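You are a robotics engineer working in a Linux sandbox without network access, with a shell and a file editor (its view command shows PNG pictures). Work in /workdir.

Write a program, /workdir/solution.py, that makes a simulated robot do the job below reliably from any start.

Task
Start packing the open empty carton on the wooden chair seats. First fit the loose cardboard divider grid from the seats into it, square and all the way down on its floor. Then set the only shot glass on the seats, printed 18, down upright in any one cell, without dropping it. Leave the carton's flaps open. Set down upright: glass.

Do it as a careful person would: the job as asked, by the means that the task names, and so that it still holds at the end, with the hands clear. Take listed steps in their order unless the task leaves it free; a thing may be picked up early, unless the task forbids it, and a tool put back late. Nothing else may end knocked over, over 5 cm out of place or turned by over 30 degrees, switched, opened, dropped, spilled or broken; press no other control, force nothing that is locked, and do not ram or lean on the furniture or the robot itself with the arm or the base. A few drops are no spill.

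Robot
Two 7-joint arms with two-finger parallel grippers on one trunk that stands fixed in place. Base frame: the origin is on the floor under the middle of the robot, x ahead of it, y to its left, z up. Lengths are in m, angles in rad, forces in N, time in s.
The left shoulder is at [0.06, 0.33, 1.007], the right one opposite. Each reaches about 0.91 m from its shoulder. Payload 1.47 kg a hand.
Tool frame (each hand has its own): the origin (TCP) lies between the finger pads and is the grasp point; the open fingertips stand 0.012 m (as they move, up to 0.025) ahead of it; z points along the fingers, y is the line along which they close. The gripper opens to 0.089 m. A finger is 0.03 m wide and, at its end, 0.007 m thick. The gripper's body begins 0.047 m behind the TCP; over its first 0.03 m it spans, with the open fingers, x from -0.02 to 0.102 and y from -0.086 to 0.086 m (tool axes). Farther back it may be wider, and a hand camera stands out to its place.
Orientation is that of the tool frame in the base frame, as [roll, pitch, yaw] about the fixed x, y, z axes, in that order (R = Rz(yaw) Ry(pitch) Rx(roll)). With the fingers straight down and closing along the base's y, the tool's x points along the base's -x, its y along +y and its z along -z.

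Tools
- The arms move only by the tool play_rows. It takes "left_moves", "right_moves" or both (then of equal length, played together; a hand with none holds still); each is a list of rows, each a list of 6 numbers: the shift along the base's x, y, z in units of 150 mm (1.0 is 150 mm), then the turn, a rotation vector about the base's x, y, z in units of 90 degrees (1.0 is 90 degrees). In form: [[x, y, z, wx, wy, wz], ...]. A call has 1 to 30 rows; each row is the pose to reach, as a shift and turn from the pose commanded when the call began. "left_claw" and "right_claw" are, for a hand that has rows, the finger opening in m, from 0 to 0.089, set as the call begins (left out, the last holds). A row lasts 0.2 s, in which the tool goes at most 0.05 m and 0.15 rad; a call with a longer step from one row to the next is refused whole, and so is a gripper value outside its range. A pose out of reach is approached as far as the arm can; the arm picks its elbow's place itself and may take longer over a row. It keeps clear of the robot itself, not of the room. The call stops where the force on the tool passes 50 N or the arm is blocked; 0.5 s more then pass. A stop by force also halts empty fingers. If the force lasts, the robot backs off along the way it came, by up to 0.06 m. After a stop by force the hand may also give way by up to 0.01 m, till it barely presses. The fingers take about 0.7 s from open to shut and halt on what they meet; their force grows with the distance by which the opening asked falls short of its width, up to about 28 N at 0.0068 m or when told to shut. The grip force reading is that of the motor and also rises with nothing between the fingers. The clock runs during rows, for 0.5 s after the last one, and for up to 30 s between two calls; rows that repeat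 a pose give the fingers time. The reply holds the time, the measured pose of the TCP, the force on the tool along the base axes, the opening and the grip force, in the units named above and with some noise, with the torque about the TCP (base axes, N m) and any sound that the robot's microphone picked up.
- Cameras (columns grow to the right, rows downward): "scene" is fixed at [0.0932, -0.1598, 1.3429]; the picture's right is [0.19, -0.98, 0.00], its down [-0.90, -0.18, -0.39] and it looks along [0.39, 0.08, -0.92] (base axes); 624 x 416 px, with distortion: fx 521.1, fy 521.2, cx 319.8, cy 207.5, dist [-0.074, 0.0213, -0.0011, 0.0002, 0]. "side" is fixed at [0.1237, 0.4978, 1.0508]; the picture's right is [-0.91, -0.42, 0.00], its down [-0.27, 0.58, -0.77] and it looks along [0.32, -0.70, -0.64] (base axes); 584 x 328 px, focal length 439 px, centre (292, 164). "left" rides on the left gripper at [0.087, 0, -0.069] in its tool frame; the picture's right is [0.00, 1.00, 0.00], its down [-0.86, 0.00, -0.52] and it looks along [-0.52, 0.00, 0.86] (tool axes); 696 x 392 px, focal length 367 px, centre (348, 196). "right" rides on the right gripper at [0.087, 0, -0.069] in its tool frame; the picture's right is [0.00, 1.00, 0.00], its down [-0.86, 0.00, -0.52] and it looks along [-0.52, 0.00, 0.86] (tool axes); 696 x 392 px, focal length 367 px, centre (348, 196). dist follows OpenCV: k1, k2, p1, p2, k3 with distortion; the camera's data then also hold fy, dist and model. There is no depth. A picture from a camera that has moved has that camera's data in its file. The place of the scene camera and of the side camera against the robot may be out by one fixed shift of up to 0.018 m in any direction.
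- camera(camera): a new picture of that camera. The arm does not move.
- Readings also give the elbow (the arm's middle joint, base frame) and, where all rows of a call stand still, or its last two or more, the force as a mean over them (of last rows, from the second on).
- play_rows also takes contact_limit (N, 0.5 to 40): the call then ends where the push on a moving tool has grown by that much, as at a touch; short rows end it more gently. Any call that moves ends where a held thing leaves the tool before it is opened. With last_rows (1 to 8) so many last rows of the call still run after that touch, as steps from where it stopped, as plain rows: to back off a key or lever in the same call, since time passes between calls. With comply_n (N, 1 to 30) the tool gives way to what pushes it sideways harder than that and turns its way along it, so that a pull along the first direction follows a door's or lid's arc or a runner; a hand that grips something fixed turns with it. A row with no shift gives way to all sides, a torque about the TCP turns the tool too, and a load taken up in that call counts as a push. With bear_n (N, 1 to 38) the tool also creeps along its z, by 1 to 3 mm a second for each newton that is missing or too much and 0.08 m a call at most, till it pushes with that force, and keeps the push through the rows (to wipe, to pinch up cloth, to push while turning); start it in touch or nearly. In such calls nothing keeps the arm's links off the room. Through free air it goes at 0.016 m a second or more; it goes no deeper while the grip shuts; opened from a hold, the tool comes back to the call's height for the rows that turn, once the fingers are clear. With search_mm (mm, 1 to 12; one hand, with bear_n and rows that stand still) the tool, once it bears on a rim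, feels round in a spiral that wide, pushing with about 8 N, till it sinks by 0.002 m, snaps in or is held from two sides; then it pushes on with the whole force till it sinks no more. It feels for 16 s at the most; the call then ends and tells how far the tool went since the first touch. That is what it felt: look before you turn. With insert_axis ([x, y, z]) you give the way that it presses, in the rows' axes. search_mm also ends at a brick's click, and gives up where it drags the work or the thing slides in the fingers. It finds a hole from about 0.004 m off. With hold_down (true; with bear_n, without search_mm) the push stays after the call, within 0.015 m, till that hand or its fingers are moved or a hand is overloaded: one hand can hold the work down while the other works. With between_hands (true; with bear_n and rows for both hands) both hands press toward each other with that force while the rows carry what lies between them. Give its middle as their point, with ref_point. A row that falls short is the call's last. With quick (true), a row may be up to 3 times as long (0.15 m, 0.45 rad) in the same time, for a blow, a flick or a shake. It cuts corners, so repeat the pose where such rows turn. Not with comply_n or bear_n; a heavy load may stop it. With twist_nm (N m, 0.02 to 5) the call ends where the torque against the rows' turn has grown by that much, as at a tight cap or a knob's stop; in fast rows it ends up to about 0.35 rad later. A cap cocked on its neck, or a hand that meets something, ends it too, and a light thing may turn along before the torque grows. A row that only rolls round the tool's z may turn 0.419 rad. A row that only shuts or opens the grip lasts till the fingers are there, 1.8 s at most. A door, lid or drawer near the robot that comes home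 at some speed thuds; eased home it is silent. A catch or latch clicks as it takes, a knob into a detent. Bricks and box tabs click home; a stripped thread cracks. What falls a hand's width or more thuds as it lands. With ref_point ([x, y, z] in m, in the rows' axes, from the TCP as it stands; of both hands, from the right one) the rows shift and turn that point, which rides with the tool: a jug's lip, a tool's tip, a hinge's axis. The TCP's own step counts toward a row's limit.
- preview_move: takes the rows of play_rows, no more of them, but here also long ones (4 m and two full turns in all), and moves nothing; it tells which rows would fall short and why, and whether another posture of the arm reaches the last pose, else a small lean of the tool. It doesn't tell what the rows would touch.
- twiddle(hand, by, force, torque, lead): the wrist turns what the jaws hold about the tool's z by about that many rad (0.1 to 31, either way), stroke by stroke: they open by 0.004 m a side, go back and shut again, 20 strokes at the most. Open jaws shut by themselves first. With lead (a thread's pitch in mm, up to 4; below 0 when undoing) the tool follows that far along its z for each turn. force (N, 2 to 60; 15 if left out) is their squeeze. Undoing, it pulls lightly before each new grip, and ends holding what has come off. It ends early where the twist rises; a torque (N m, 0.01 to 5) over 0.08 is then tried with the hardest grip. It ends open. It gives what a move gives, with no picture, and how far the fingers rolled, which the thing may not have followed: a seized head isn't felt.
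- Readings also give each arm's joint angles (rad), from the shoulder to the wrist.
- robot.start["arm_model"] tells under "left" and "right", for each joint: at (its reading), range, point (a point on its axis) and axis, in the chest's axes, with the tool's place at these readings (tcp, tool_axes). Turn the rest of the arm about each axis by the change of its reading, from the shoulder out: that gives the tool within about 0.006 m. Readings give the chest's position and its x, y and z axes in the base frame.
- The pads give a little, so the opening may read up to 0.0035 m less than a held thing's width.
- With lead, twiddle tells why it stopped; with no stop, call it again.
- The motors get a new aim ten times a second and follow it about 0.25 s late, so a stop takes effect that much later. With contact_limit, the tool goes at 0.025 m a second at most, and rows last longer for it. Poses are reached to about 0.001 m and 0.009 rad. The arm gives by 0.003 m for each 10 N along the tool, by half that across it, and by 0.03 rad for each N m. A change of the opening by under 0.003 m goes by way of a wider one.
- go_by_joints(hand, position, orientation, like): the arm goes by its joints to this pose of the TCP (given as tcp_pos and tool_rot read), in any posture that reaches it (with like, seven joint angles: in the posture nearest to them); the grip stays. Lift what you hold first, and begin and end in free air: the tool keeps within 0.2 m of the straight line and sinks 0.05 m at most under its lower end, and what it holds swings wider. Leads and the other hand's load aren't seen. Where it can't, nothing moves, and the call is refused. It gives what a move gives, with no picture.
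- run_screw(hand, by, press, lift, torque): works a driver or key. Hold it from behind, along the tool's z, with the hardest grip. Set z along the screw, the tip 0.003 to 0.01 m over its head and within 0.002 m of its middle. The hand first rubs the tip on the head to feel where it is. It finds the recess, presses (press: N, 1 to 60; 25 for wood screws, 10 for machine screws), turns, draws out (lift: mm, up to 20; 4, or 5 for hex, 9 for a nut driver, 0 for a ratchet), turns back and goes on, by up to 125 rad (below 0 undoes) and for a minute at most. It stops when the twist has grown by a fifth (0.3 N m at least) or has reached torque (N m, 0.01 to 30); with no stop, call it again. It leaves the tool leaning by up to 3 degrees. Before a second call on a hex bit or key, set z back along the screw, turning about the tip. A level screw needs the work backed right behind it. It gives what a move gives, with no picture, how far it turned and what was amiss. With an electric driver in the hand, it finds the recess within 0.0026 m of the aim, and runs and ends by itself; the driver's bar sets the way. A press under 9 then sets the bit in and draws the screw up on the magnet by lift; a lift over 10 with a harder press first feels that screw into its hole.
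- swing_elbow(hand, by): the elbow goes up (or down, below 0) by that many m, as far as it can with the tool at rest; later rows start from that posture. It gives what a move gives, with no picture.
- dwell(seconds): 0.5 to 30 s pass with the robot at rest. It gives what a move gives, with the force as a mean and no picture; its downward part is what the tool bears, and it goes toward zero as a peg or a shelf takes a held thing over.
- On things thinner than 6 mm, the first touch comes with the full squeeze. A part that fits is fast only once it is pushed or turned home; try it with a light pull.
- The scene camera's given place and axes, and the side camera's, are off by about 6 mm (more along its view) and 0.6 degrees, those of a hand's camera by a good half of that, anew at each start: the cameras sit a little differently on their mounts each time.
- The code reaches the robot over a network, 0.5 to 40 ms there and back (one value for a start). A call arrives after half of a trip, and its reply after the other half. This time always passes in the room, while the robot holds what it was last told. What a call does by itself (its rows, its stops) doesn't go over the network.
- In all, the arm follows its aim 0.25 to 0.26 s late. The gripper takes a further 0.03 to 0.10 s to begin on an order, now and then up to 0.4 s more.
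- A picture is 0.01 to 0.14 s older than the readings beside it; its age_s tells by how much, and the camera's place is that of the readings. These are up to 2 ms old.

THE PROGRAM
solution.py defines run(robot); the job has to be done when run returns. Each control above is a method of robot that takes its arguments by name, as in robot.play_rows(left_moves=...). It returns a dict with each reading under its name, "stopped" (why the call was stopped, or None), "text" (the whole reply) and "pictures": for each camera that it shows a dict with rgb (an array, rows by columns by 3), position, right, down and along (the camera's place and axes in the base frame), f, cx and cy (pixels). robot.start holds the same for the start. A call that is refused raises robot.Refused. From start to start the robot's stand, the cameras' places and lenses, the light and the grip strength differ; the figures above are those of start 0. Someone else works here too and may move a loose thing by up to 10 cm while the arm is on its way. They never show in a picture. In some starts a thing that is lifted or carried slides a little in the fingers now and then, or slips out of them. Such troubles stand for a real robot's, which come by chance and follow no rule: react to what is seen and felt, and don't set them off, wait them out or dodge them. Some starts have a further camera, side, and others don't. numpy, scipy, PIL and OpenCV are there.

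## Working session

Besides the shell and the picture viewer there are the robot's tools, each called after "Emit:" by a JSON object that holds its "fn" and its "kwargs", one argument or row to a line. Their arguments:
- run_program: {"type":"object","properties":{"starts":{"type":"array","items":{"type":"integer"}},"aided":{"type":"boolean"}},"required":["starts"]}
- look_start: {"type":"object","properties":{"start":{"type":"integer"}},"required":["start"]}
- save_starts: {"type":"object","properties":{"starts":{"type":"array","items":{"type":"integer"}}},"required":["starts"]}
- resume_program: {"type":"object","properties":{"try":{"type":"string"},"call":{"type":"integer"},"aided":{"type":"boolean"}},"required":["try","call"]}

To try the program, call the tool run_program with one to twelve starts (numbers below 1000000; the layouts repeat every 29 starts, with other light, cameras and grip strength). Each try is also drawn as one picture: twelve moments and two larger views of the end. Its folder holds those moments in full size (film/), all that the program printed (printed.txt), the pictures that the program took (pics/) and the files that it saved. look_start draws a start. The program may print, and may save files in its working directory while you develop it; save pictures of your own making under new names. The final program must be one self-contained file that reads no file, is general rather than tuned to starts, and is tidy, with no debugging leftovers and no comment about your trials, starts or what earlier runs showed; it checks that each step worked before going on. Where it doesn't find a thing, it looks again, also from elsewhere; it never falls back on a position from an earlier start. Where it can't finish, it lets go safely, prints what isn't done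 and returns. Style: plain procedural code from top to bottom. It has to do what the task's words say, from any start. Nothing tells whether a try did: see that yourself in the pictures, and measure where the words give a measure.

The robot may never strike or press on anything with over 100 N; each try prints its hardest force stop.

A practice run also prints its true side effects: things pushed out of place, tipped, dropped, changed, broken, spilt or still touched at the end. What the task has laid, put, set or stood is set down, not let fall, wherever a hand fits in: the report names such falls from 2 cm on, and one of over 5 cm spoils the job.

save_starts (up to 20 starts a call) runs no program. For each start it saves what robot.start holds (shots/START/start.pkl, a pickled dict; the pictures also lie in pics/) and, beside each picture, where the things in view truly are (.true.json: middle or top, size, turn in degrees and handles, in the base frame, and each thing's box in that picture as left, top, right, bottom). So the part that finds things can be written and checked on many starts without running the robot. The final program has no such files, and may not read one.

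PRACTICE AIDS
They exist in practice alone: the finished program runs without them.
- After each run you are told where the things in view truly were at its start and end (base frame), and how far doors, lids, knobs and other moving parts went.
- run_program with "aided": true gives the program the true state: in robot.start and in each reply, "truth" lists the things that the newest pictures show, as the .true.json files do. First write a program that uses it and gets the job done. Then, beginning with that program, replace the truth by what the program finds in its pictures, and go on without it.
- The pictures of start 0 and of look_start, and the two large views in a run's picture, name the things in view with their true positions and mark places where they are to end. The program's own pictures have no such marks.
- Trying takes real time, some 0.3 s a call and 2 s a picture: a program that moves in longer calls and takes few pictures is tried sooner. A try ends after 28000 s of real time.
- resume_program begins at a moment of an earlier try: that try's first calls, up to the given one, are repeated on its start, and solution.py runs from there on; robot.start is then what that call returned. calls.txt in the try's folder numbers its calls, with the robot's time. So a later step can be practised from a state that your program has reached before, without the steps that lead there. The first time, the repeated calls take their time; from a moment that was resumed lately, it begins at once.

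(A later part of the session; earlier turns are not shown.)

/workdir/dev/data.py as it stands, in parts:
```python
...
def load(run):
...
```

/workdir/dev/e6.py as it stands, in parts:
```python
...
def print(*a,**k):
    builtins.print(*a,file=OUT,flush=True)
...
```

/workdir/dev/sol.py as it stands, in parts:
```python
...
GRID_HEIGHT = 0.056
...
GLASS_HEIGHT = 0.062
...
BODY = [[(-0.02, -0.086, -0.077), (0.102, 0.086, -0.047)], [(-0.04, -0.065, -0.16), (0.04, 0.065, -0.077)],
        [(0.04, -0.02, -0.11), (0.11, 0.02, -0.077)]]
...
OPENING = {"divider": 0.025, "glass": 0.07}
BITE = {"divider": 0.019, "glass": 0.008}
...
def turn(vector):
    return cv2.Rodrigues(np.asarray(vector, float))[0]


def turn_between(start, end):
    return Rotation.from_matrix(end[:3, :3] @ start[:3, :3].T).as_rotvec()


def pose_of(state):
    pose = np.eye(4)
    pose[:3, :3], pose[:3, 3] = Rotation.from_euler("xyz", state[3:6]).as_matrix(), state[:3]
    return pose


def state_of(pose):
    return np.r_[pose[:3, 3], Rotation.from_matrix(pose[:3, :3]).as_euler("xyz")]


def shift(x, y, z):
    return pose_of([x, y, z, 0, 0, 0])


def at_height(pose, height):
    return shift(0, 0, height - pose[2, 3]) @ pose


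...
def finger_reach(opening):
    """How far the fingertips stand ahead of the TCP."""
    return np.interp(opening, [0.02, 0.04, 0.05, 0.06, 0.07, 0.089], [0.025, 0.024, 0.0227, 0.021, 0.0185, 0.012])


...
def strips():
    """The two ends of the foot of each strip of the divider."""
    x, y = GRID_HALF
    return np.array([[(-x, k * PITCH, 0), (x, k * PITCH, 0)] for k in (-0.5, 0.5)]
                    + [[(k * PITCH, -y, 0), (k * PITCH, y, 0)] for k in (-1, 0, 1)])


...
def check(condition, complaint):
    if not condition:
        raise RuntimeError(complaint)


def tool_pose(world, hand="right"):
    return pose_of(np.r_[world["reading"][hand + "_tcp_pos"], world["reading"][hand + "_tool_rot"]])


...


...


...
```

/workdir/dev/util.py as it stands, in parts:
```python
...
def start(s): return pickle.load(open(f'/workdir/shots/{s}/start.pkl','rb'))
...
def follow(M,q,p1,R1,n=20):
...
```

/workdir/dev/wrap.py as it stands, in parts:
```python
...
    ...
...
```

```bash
        world["carton"] = carton
    return moved


def see_hold(world):
    """Measures the load's pose in tool axes, as it may have slid or swivelled between the fingers."""
    kind, tool = world["load"], tool_pose(world)
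    check(holding(world), f"the {kind} has slipped out of the fingers")
    views = [look(world)]
    state = confirm(views, kind, state_of(tool @ world["hold"]), LOOSE)
    if state is None:
        slides = [pose_of([x, 0, z, 0, swivel, 0]) for x in (0, -0.008, 0.008) for z in (0, 0.008) for swivel in (0, -0.15, 0.15)]
        state = best_fit(views, kind, [state_of(tool @ slide @ world["hold"]) for slide in slides], LOOSE)
    check(state is not None, f"the {kind} can't be made out in the fingers")
    world["hold"] = np.linalg.inv(tool) @ pose_of(state)
    return views


def divider_is_in(world):
    """Whether the divider stands square on the carton's floor."""
    within = state_of(np.linalg.inv(pose_of(world["carton"])) @ pose_of(world["divider"]))
    return (np.abs(within[:3] - BOARD * UP).max() < 0.003 and tilt_of(within) < 0.025 and abs(np.sin(within[5])) < 0.035)


def glass_is_in(world):
    """Whether the glass stands upright on the carton's floor, within the divider."""
    rim = place(np.linalg.inv(pose_of(world["divider"])) @ pose_of(world["glass"]), GLASS_HEIGHT * UP)
    return np.all(np.abs(rim[:2]) < GRID_HALF) and abs(rim[2] - GLASS_HEIGHT) < 0.004 and tilt_of(world["glass"]) < 0.1


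# ---------------------------------------------------------------- Planning a way

def arm_at(world, angles):
    """The right arm's joint points and axes, and its tool's pose, at these joint angles."""
    model, chest = world["robot"].start["arm_model"]["right"], np.eye(4)
    chest[:3, :3], chest[:3, 3] = np.transpose(world["reading"]["chest axes"]), world["reading"]["chest position"]
    points, axes = [], []
    for point, axis, angle in zip(np.array(model["point"]), np.array(model["axis"]), angles - model["at"]):
        points.append(place(chest, point))
        axes.append(chest[:3, :3] @ axis)
        joint = np.eye(4)
        joint[:3, :3] = turn(axis * angle)
        joint[:3, 3] = point - joint[:3, :3] @ point
        chest = chest @ joint
    tool = np.eye(4)
    tool[:3, :3], tool[:3, 3] = np.transpose(model["tool_axes"]), model["tcp"]
    return np.array(points), np.array(axes), chest @ tool


def arm_balls(points, axes, tool):
    """Centres and radii of balls that enclose the wrist and the forearm."""
    wrist, flange, bulge = points[5], points[6], -axes[5]
    forearm = axes[4] * np.sign(axes[4] @ (points[3] - wrist))
    balls = [(wrist + side * bulge + up * forearm, radius) for side, up, radius in (
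        (0, 0, 0.05), (0.05, 0, 0.055), (0.055, 0.05, 0.055), (0.035, 0.1, 0.05), (0, 0.15, 0.05), (0, 0.2, 0.052), (0, 0.26, 0.055))]
    balls += [(flange + along * tool[:3, 2], 0.048) for along in (-0.09, -0.045, 0, 0.05)]
    return np.array([ball[0] for ball in balls]), np.array([ball[1] for ball in balls])


def obstacles(world, kind):
    """What is in the way of fetching this thing: rows of x, y, z, radius and the gap wanted."""
    lamp, carton = pose_of(world["lamp"]), pose_of(world["carton"])
    ring = circle(0.112, 0, 32)[:, :2] @ [[0.26, 0.97, 0], [-0.686, 0.182, 0.7]] + [-0.026, 0.0285, 0.431]
    pole = line([LAMP_POLE, 0, 0.02], [LAMP_POLE, 0, 0.35], 16)
    holder = line([LAMP_POLE, 0, 0.305], [0.012, 0.19, 0.305], 10)
    shares = np.linspace(0, 1, 16)[:, None]
    flaps = [a + shares * (b - a) for c in flap_corners(world["carton"])
             for a, b in zip(c[0] + shares[::3] * (c[1] - c[0]), c[3] + shares[::3] * (c[2] - c[3]))]
    # The room beyond the lamp, at the side of the seats, is not known, so it counts as a wall.
    side = min(lamp[1, 3] - LAMP_RADIUS - 0.015, world[kind][1] - 0.055)
    wall = [(x, side - 0.1, z) for x in np.arange(0.2, 0.7, 0.04) for z in np.arange(0.45, 1.05, 0.04)]
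    if kind == "divider":
        other = (place(pose_of(world["glass"]), line([0, 0, 0], [0, 0, 0.045], 3)[:, :3]), 0.03, 0.01)
    else:
        other = (outline("divider", world["divider"], UP)[0][::3], STRIP, 0.01)
    groups = [(place(lamp, ring), 0.02, 0.03), (place(lamp, pole[:, :3]), 0.014, 0.03), (place(lamp, holder[:, :3]), 0.022, 0.03),
              (place(lamp, circle(LAMP_RADIUS - 0.01, 0.01, 40)[:, :3]), 0.011, 0.005),
              (place(carton, np.vstack(flaps)), BOARD / 2, 0.002), (np.array(wall), 0.1, 0.015), other]
    return np.vstack([np.c_[points, np.tile([radius, gap], (len(points), 1))] for points, radius, gap in groups])


def box_distances(pose, boxes, points):
    """How far each point is from the nearest of the boxes, which are given in the axes of pose."""
    local, boxes = ((points - pose[:3, 3]) @ pose[:3, :3])[:, None], np.array(boxes)
    return np.linalg.norm(np.maximum(np.maximum(boxes[:, 0] - local, local - boxes[:, 1]), 0), axis=2).min(axis=1)


def crowding(world, kind, things, legs, limit):
    """Follows the arm along legs (pose, hold of the load or None) and sums up how it cuts into the gaps wanted.

    The sum is infinite if the arm would touch something, near a joint's end or pass the limit.
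    """
    half = OPENING[kind] / 2
    hand = BODY + [[(-0.015, -half - 0.008, -0.047), (0.015, half + 0.008, finger_reach(OPENING[kind]))]]
    load = (strips() + [[-0.007, -0.007, 0], [0.007, 0.007, GRID_HEIGHT]] if kind == "divider"
            else [[(-0.026, -0.026, 0), (0.026, 0.026, GLASS_HEIGHT)]])
    ranges = np.array(world["robot"].start["arm_model"]["right"]["range"])
    angles, here, total = np.array(world["reading"]["right_joint angles"]), tool_pose(world), 0.0
    for goal, hold in legs:
        way, spin = goal[:3, 3] - here[:3, 3], turn_between(here, goal)
        count = int(max(np.linalg.norm(way) / 0.02, np.linalg.norm(spin) / 0.15)) + 1
        for share in np.arange(1, count + 1) / count:
            pose = shift(*way * share) @ here
            pose[:3, :3] = turn(spin * share) @ here[:3, :3]
            points, axes, tool = arm_at(world, angles)
            jacobian = np.c_[np.cross(axes, tool[:3, 3] - points), axes].T
            angles = angles + np.linalg.pinv(jacobian, 1e-3) @ np.r_[pose[:3, 3] - tool[:3, 3], turn_between(tool, pose)]
            centres, radii = arm_balls(*arm_at(world, angles))
            gaps = np.minimum((cdist(things[:, :3], centres) - radii).min(axis=1), box_distances(pose, hand, things[:, :3]))
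            cuts = [np.max(1 - (gaps - things[:, 3]) / things[:, 4])]
            if hold is not None:
                cuts.append(np.max(1 - (box_distances(pose @ hold, load, things[:, :3]) - things[:, 3]) / things[:, 4]))
            total += np.sum(np.maximum(cuts, 0) ** 2)
            if cuts[0] >= 1 or total >= limit or np.any(np.abs(angles - np.clip(angles, *(ranges + [0.1, -0.1]).T))):
                return np.inf
        here = goal
    return total


def grips(kind, state):
    """Tool poses for taking a thing, each with a measure of its drawbacks, the best first.

    Closing along the base's x keeps the wrist's last joint near the middle of its range.
    """
    if kind == "divider":
        top = GRID_HEIGHT - BITE[kind] + finger_reach(0)
        spots = [(x * PITCH, y * PITCH, yaw) for x in (-1, 0, 1) for y in (-1, 0, 1) for yaw in (-np.pi / 2, np.pi / 2)]
        spots += [(x * PITCH, y * PITCH, yaw) for x in (-1.5, -0.5, 0.5, 1.5) for y in (-0.5, 0.5) for yaw in (0, np.pi)]
        options = [(6 * np.hypot(x, y), pose_of(state) @ fingers_down(x, y, top, yaw)) for x, y, yaw in spots]
    else:
        x, y, z = place(pose_of(state), GLASS_HEIGHT * UP) - BITE[kind] * UP
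        options = [(3 * abs(lean), fingers_down(x, y, z, yaw, lean) @ shift(0, 0, -finger_reach(2 * GLASS_RADIUS)))
                   for yaw in np.radians(np.arange(-180, 1, 30)) for lean in (0, -0.12, 0.12, -0.24, 0.24)]
    handy = fingers_down(0, 0, 0, -np.pi / 2)
    options = [(drawback + 0.3 * np.linalg.norm(turn_between(handy, grip)), grip) for drawback, grip in options]
    return sorted(options, key=lambda option: option[0])


def carrying_height(world):
    """The height at which a load's foot passes well over the flaps."""
    return world["carton"][2] + flap_corners(world["carton"])[..., 2].max() + 0.025


def plan(world, kind):
    """The roomiest way to a thing and back: a high and a low pose at a free spot, one just over the grip, the grip."""
    things, state = obstacles(world, kind), world[kind]
    asides = sorted(((x, y) for x in (0, -0.03, -0.06, -0.09, -0.13) for y in (0.12, 0.08, 0.04, 0, -0.012, -0.03, -0.06, -0.1)),
                    key=lambda aside: np.hypot(*aside))
    least, best = np.inf, None
    for drawback, grip in grips(kind, state):
        hold, over = np.linalg.inv(grip) @ pose_of(state), shift(0, 0, BITE[kind] + 0.022) @ grip
        rise = max(carrying_height(world) - state[2], 0.05)
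        above_carton = shift(*(world["carton"] [:2] - state[:2]), rise) @ grip
        for aside in asides:
            cost = drawback + 2 * np.hypot(*aside)
            if cost >= least:
                break
            high, low = shift(*aside, rise) @ grip, shift(*aside, 0) @ over
            legs = [(pose, None) for pose in (high, low, over, grip)]
            legs += [(pose, hold) for pose in (shift(0, 0, 0.008) @ grip, low, high, above_carton)]
            cost += crowding(world, kind, things, legs, least - cost)
            if cost < least:
                least, best = cost, (high, low, over, grip)
    check(best is not None, f"there is no clear way to the {kind}")
    return best


# ---------------------------------------------------------------- The job

def move_load(world, pose, step, **options):
    """Moves the hand so that the load comes to this pose; tells whether it got there."""
    arrived = move(world, pose @ np.linalg.inv(world["hold"]), step, **options)
    check(holding(world), f"the {world['load']} has slipped out of the fingers")
    return arrived


def level_load(world, x, y, z):
    """The pose of the load standing level at this place, with the heading that it has."""
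    return pose_of([x, y, z, 0, 0, state_of(tool_pose(world) @ world["hold"])[5]])


def pick_up(world, kind):
    """Takes a thing, after seeing from close by that it is still there, and lifts it at a free spot."""
    high, low, over, grip = plan(world, kind)
    travel(world, high, right_claw=OPENING[kind])
    world["way out"] = [high]
    travel(world, low)
    world["way out"] = [low, high]
    travel(world, over, 0.025)
    planned = world[kind]
    state = confirm(past_flaps([look(world)], world["carton"]), kind, planned, SLIDING)
    check(state is not None and np.linalg.norm(state[:3] - planned[:3]) < 0.005, f"the {kind} is no longer where it was")
    if kind == "glass":
        state[5] = planned[5]
    grip = pose_of(state) @ np.linalg.inv(pose_of(planned)) @ grip
    check(move(world, grip, 0.004, contact_limit=2.5), f"the fingers met something on their way down to the {kind}")
    latest = confirm(past_flaps([look(world)], world["carton"]), kind, state, SLIDING)
    check(latest is not None and np.linalg.norm(latest[:3] - state[:3]) < 0.003, f"the {kind} has moved under the hand")
    move(world, grip, pause=4, right_claw=0.0)
    world["load"], world["hold"] = kind, np.linalg.inv(tool_pose(world)) @ pose_of(latest)
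    check(holding(world), f"the fingers didn't get hold of the {kind}")
    see_hold(world)
    travel(world, shift(0, 0, 0.008) @ grip, 0.004, contact_limit=5)
    travel(world, low, 0.005, contact_limit=3)
    world["way out"] = [high]
    travel(world, high, 0.02)
    world["way out"], world["free spot"] = [], high


def carry_to_carton(world, target):
    """Brings the load, level, over the pose that target gives; follows the carton if that has been moved."""
    see_hold(world)
    for _ in range(4):
        pose = at_height(target(world), carrying_height(world))
        lean = np.arccos(-(pose @ np.linalg.inv(world["hold"]))[2, 2])
        check(lean < 0.35, f"the {world['load']} has swivelled too far in the fingers")
        here = (tool_pose(world) @ world["hold"])[:3, 3]
        if abs(here[2] - pose[2, 3]) > 0.008 or tilt_of(state_of(tool_pose(world) @ world["hold"])) > 0.05:
            check(move_load(world, level_load(world, here[0], here[1], pose[2, 3]), 0.015), "the load can't be raised")
        check(move_load(world, pose, 0.025), "the way to the carton is blocked")
        world["way out"] = [tool_pose(world)]
        if watch_carton(world) < 0.01:
            return
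    check(False, "the carton doesn't stay in its place")


def carton_floor(world):
    """The pose of the divider on the carton's floor, by whichever of its two headings is nearer to the present one."""
    heading = state_of(tool_pose(world) @ world["hold"])[5] if world["load"] == "divider" else world["divider"][5]
    x, y, z, _, _, yaw = world["carton"][:6]
    return pose_of([x, y, z + BOARD, 0, 0, yaw + np.pi * round((heading - yaw) / np.pi)])


def let_go(world):
    """Opens the fingers a little round a load that stands, and lifts them off it."""
    kind, world["load"] = world["load"], None
    world[kind] = state_of(tool_pose(world) @ world["hold"])
    set_opening(world, OPENING[kind] - 0.006)
    travel(world, shift(0, 0, BITE[kind] + 0.015) @ tool_pose(world), 0.005)


def lower_divider(world):
    """Lowers the divider into the carton; tells whether it has come down on the floor.

    It has only a millimetre of play. So it goes in with one corner low, is drawn against the
    two walls at that corner, and is levelled as it sinks, which lets the other sides in.
    """
    floor = carton_floor(world)
    rim = at_height(floor, world["carton"][2] + RIM)
    dip = np.eye(4)
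    dip[:3, :3] = turn(floor[:3, :3].T @ pose_of(world["carton"])[:3, :3] @ [-0.136, 0.09, 0])
    toward = pose_of(world["carton"])[:3, :3]

    def pose(x, y, z, tilt):
        return shift(*toward @ [x, y, z]) @ rim @ (dip if tilt else np.eye(4))

    check(move_load(world, pose(-0.002, -0.003, 0.03, True), 0.01), "the way down to the carton is blocked")
    see_hold(world)
    for goal, step in ((pose(-0.002, -0.003, 0.001, True), 0.004), (pose(0.003, 0.003, 0, True), 0.002),
                       (pose(0.0045, 0.005, -0.008, False), 0.002)):
        if not move_load(world, goal, step, contact_limit=2.5):
            return False
    for limit in (2.5, 5):
        move_load(world, pose(0.0035, 0.004, BOARD - RIM - 0.006, False), 0.003, contact_limit=limit)
        gap = (tool_pose(world) @ world["hold"])[2, 3] - floor[2, 3]
        if not 0.002 < gap < 0.03:
            break
    see_hold(world)
    state = state_of(tool_pose(world) @ world["hold"])
    return abs(state[2] - floor[2, 3]) < 0.003 and tilt_of(state) < 0.04


def middle_cell(world):
    """The pose of the glass in the nearer of the divider's two middle cells."""
    cells = place(carton_floor(world), np.array([[-PITCH / 2, 0, 0], [PITCH / 2, 0, 0]]))
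    return level_load(world, *cells[cells[:, 0].argmin()])


def lower_glass(world):
    """Lowers the glass into its cell; tells whether it has come down on the floor."""
    cell = middle_cell(world)
    grid = state_of(carton_floor(world))
    within = np.linalg.inv(pose_of(grid)) @ cell
    for height in (GRID_HEIGHT + 0.015, 0.03):
        if not move_load(world, shift(0, 0, height) @ cell, 0.005, contact_limit=2.5):
            return False
        grid = confirm(see_hold(world), "divider", grid, SLIDING, 0.6)
        check(grid is not None, "the divider can't be made out under the glass")
        cell = pose_of(grid) @ within
    move_load(world, shift(0, 0, -0.005) @ cell, 0.002, contact_limit=2)
    see_hold(world)
    state = state_of(tool_pose(world) @ world["hold"])
    return state[2] - cell[2, 3] < 0.008 and tilt_of(state) < 0.12


def pack(world, kind, target, lower):
    """Picks a thing up and stands it in the carton; where it catches, lifts it and aims again."""
    pick_up(world, kind)
    for _ in range(3):
        carry_to_carton(world, target)
        if lower(world):
            let_go(world)
            return
        withdraw(world)
    check(False, f"the {kind} doesn't go in")


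def withdraw(world):
    """Goes straight up, then back to free air by the way that the hand came."""
    if world["way out"]:
        here = tool_pose(world)
        move(world, at_height(here, max(here[2, 3], world["way out"][0][2, 3])), 0.01)
    while world["way out"]:
        move(world, world["way out"].pop(0), 0.025)


def clear_hand(world):
    """Sets down what the hand still holds, back on the seats, and leaves the hand in free air."""
    if holding(world):
        if world["free spot"] is not None:
            withdraw(world)
            move(world, world["free spot"], 0.025)
            world["way out"] = [world["free spot"]]
        x, y = (tool_pose(world) @ world["hold"])[:2, 3]
        pose = level_load(world, x, y, world["carton"][2] - 0.005)
        move(world, pose @ np.linalg.inv(world["hold"]), 0.004, contact_limit=2.5)
        let_go(world)
    elif world["load"]:
        set_opening(world, OPENING[world["load"]])
    world["load"] = world["free spot"] = None
    withdraw(world)


def run(robot):
    world = {"robot": robot, "reading": robot.start, "mount": {"left": np.zeros(6), "right": np.zeros(6)},
             "load": None, "way out": [], "free spot": None}
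    left_to_do = "the divider and the glass are not in the carton"
    for _ in range(ROUNDS):
        try:
            if "carton" not in world:
                calibrate(world)
            survey(world)
            if not divider_is_in(world):
                pack(world, "divider", carton_floor, lower_divider)
            elif not glass_is_in(world):
                left_to_do = "the glass is not standing in a cell"
                pack(world, "glass", middle_cell, lower_glass)
            else:
                print("Done: the divider is on the carton's floor and the glass stands in a cell.")
                return
        except (RuntimeError, robot.Refused) as trouble:
            print(f"Trouble: {trouble}.")
        clear_hand(world)
    print(f"Not done: {left_to_do}.")
E
cat > dev/wrap.py <<'E'


# ======================= dev harness =======================
import pickle as _pk, time as _tm
_run = run
_T = open('trace.txt', 'w'); _PICS = []; _TR = {}; _W = {}
FAULT = None
def _log(*a): print(*a, file=_T, flush=True)
def _f(v, k=1e3, n=1): return np.round(np.array(v, float) * k, n).tolist()
class _Proxy:
    def __init__(s, r): s.r = r; s.start = r.start; s.Refused = r.Refused; s.last = r.start
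    def _truth(s, r):
        for x in r.get('truth') or []:
            if x['name'] in ('divider', 'glass', 'carton', 'ring light') and x['centre'][1] < 0.4:
                v = (x['centre'], x['yaw'], x['tilt'])
                if _TR.get(x['name']) != v: _log('    TRUTH', x['name'], v)
                _TR[x['name']] = v
    def camera(s, camera):
        r = s.r.camera(camera=camera); s._truth(r)
        _PICS.append(dict(cam=camera, pic=dict(r['pictures'][camera]), state={k: v for k, v in s.last.items() if k not in ('pictures', 'arm_model')}, truth=dict(_TR),
                          world={k: (dict(v) if isinstance(v, dict) else v) for k, v in _W.get('w', {}).items() if k not in ('robot', 'reading')}, tag=_W.get('tag')))
        _log('  pic', len(_PICS) - 1, camera, _W.get('tag')); return r
    def _did(s, r, what):
        s.last = r
        _log(f"t={r['time']:.1f}", what, 'at', _f(r['right_tcp_pos']), 'F', r['right_force'], 'M', r['right_moment'], 'w', r['right_width'], 'q', np.round(r['right_joint angles'], 2).tolist(), (r['stopped'] or '')[:150])
        for l in r['text'].split('\n'):
            if 'sound' in l or 'heard' in l: _log('   ', l); print(r['time'], l[:100])
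        s._truth(r); return r
    def play_rows(s, **k):
        if FAULT: FAULT(s, k)
        return s._did(s.r.play_rows(**k), str({a: b for a, b in k.items() if 'moves' not in a}))
    def go_by_joints(s, **k): return s._did(s.r.go_by_joints(**k), 'joints')
def _hook(name, show=None):
    f = globals()[name]
    def g(world, *a, **k):
        _W['w'] = world; old = _W.get('tag'); _W['tag'] = name; t = _tm.process_time()
        try: r = f(world, *a, **k)
        finally: _W['tag'] = old
        _log('>>', name, f'cpu {_tm.process_time()-t:.1f}', show(world, a, r) if show else ''); return r
    globals()[name] = g
def _st(s): return None if s is None else _f(s[:6])
_hook('calibrate', lambda w, a, r: (_st(w['carton']), _f(w['mount']['right'])))
_hook('survey', lambda w, a, r: {k: _st(w[k]) for k in ('carton', 'lamp', 'divider', 'glass')})
_hook('plan', lambda w, a, r: [_st(state_of(p)) for p in (r[0], r[3])])
_hook('watch_carton', lambda w, a, r: (_f(r), _st(w['carton'])))
_hook('see_hold', lambda w, a, r: ('hold', _st(state_of(np.linalg.inv(fingers_down(0, 0, 0, 0)) .dot(np.eye(4)) @ w['hold'])), 'world', _st(state_of(tool_pose(w) @ w['hold']))))
for _n in ('lower_divider', 'lower_glass'): _hook(_n, lambda w, a, r: r)
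for _n in ('pick_up', 'clear_hand'): _hook(_n)
_support = support
_confirm = confirm
def confirm(views, kind, state, spread, *a):
    r = _confirm(views, kind, state, spread, *a)
    s = r if r is not None else fit(views, kind, state, spread)[0]
    _log('   confirm', kind, r is not None, _st(s), np.round(support(views, kind, s), 2).tolist()); return r
def run(robot):
    try: _run(_Proxy(robot))
    finally: _pk.dump(_PICS, open('log.pkl', 'wb'))
E
cat > build.sh <<'E'
#!/bin/bash
# dev build: program + harness (+ optional fault file); "final" = program alone
cd /workdir
if [ "$1" = final ]; then cp dev/sol.py solution.py; else cat dev/sol.py dev/wrap.py $1 > solution.py; fi
python3 -c "import ast;ast.parse(open('solution.py').read())" && wc -l solution.py
E
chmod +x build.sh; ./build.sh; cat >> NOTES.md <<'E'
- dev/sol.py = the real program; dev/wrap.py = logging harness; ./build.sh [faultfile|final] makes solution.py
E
```

```text
892 solution.py
```

```bash
cd /workdir/dev && cat > p1.py <<'E'
import sys,pickle,time,glob,numpy as np
import sol; from sol import *
np.set_printoptions(precision=3,suppress=True,linewidth=200)
class R: pass
def mkworld(s,off,reading=None):
    r=R(); r.start=pickle.load(open(f'/workdir/shots/{s}/start.pkl','rb'))
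    off=np.r_[off,0,0,0,0]
    w={'robot':r,'reading':dict(reading or r.start),'carton':np.r_[np.array([.45,.07,.382,0,0,0])+off,np.radians([19.6,20,68,68])],
       'lamp':np.array([.578,-.4135,.382,0,0,0])+off,'divider':np.array([.45,-.19,.382,0,0,0])+off,'glass':np.array([.37,-.37,.382,0,0,0])+off}
    return w
def home_reading(run): return pickle.load(open(f'/workdir/runs/{run}/log.pkl','rb'))[0]['state']
if __name__=='__main__':
  for s in(6,7,13,14):
    run=glob.glob(f'/workdir/runs/00[78]_start{s}')[0]
    L=pickle.load(open(run+'/log.pkl','rb')); d=[t for t in L[0]['reading']['truth'] if t['name']=='divider'][0]['centre']
    w=mkworld(s,[d[0]-.45,d[1]+.19]); th=obstacles(w,'divider')[:58]; o=[]
    for r in L:
        w['reading']=r['state']; P,A,T=arm_at(w,np.array(r['state']['right_joint angles']))
        c,rad=arm_balls(P,A,T); g=np.minimum((cdist(th[:,:3],c)-rad).min(1),box_distances(T,BODY,th[:,:3]))-th[:,3]
        if g.min()<0.03: o.append(f"{r['tag']}:{g.min()*1e3:.0f}@{g.argmin()}")
    print(s,np.linalg.norm(T[:3,3]-r['state']['right_tcp_pos']).round(4),*o)
  rd=home_reading('007_start3')
  for kind,ds in(('divider',[(0,0),(.087,0),(.1,-.02),(.086,-.05),(.036,-.057),(-.037,-.05),(-.06,0),(0,.05),(0,.09),(.07,.07)]),('glass',[(0,0),(.088,-.048),(.09,.04),(.085,0),(0,-.095),(.06,-.08),(0,.1),(.07,.07),(-.04,-.05)])):
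    for d in ds:
        w=mkworld(3,[0,0],rd); w[kind][:2]+=d
        if kind=='glass': w['divider']=np.array([.45,.07,.385,0,0,0])
        t=time.time()
        try: hi,lo,ov,gr=plan(w,kind)
        except RuntimeError as e: print(kind,d,e,round(time.time()-t,1)); continue
        hold=np.linalg.inv(gr)@pose_of(w[kind])
        legs=[(p,None) for p in(hi,lo,ov,gr)]+[(p,hold) for p in(shift(0,0,.008)@gr,lo,hi,shift(*(w['carton'][:2]-w[kind][:2]),0)@at_height(gr,hi[2,3]))]
        s=state_of(gr)
        print(kind,d,round(time.time()-t,1),'grip',s[:3]-w[kind][:3],'lean',s[4].round(2),'yaw',np.degrees(s[5]-np.pi).round()%-360,'aside',(hi-gr)[:2,3],'crowd',round(crowding(w,kind,obstacles(w,kind),legs,1e9),2))
E
python3 p1.py
```

```text
6 0.0006 div3:24@57 div3:-13@57 div4:-13@57 gripped:-14@57 glass3:24@9 ggrip:24@9
7 0.0008 div3:16@57 div3:2@57 div4:1@57 gripped:1@57
13 0.0006 div3:22@57 div4:21@57 gripped:24@57
14 0.0006 glass2:28@10 glass2:21@10 glass3:21@10 ggrip:21@9 glift:22@10
divider (0, 0) 0.3 grip [0.    0.    0.062] lean 0.0 yaw -90.0 aside [ 0.    -0.012] crowd 0.0
divider (0.087, 0) 3.2 grip [-0.055  0.     0.062] lean 0.0 yaw -90.0 aside [-0.03  -0.012] crowd 0.0
divider (0.1, -0.02) 2.5 grip [-0.055  0.     0.062] lean 0.0 yaw -90.0 aside [-0.03  0.  ] crowd 0.0
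divider (0.086, -0.05) 26.5 grip [-0.055  0.     0.062] lean 0.0 yaw -90.0 aside [-0.03  0.04] crowd 0.66
divider (0.036, -0.057) 44.5 grip [0.    0.    0.062] lean 0.0 yaw -90.0 aside [-0.03  0.  ] crowd 1.33
divider (-0.037, -0.05) 0.2 grip [0.    0.    0.062] lean 0.0 yaw -90.0 aside [0. 0.] crowd 0.0
divider (-0.06, 0) 0.3 grip [0.    0.    0.062] lean 0.0 yaw -90.0 aside [ 0.    -0.012] crowd 0.0
divider (0, 0.05) 0.9 grip [0.    0.    0.062] lean 0.0 yaw -90.0 aside [ 0.   -0.06] crowd 0.0
divider (0, 0.09) 10.7 grip [ 0.    -0.055  0.062] lean 0.0 yaw -90.0 aside [-0.03 -0.1 ] crowd 0.0
divider (0.07, 0.07) 17.9 grip [-0.055 -0.055  0.062] lean 0.0 yaw -90.0 aside [-0.03 -0.1 ] crowd 0.0
glass (0, 0) 0.4 grip [0.    0.    0.077] lean 0.0 yaw -90.0 aside [0. 0.] crowd 0.07
glass (0.088, -0.048) 60.6 grip [-0.003  0.005  0.076] lean 0.24 yaw -60.0 aside [-0.03  0.04] crowd 0.74
glass (0.09, 0.04) 17.4 grip [0.    0.003 0.076] lean 0.12 yaw -90.0 aside [-0.03  0.04] crowd 0.0
glass (0.085, 0) 40.4 grip [0.    0.005 0.076] lean 0.24 yaw -90.0 aside [-0.03  0.  ] crowd 0.02
glass (0, -0.095) 37.3 grip [0.    0.005 0.076] lean 0.24 yaw -90.0 aside [0. 0.] crowd 0.42
glass (0.06, -0.08) 56.4 grip [-0.003  0.005  0.076] lean 0.24 yaw -60.0 aside [-0.03  0.04] crowd 1.18
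glass (0, 0.1) 0.2 grip [0.    0.    0.077] lean 0.0 yaw -90.0 aside [0. 0.] crowd 0.0
glass (0.07, 0.07) 0.7 grip [0.    0.    0.077] lean 0.0 yaw -90.0 aside [-0.03  0.  ] crowd 0.06
glass (-0.04, -0.05) 2.3 grip [0.    0.    0.077] lean 0.0 yaw -120.0 aside [0. 0.] crowd 0.0
```

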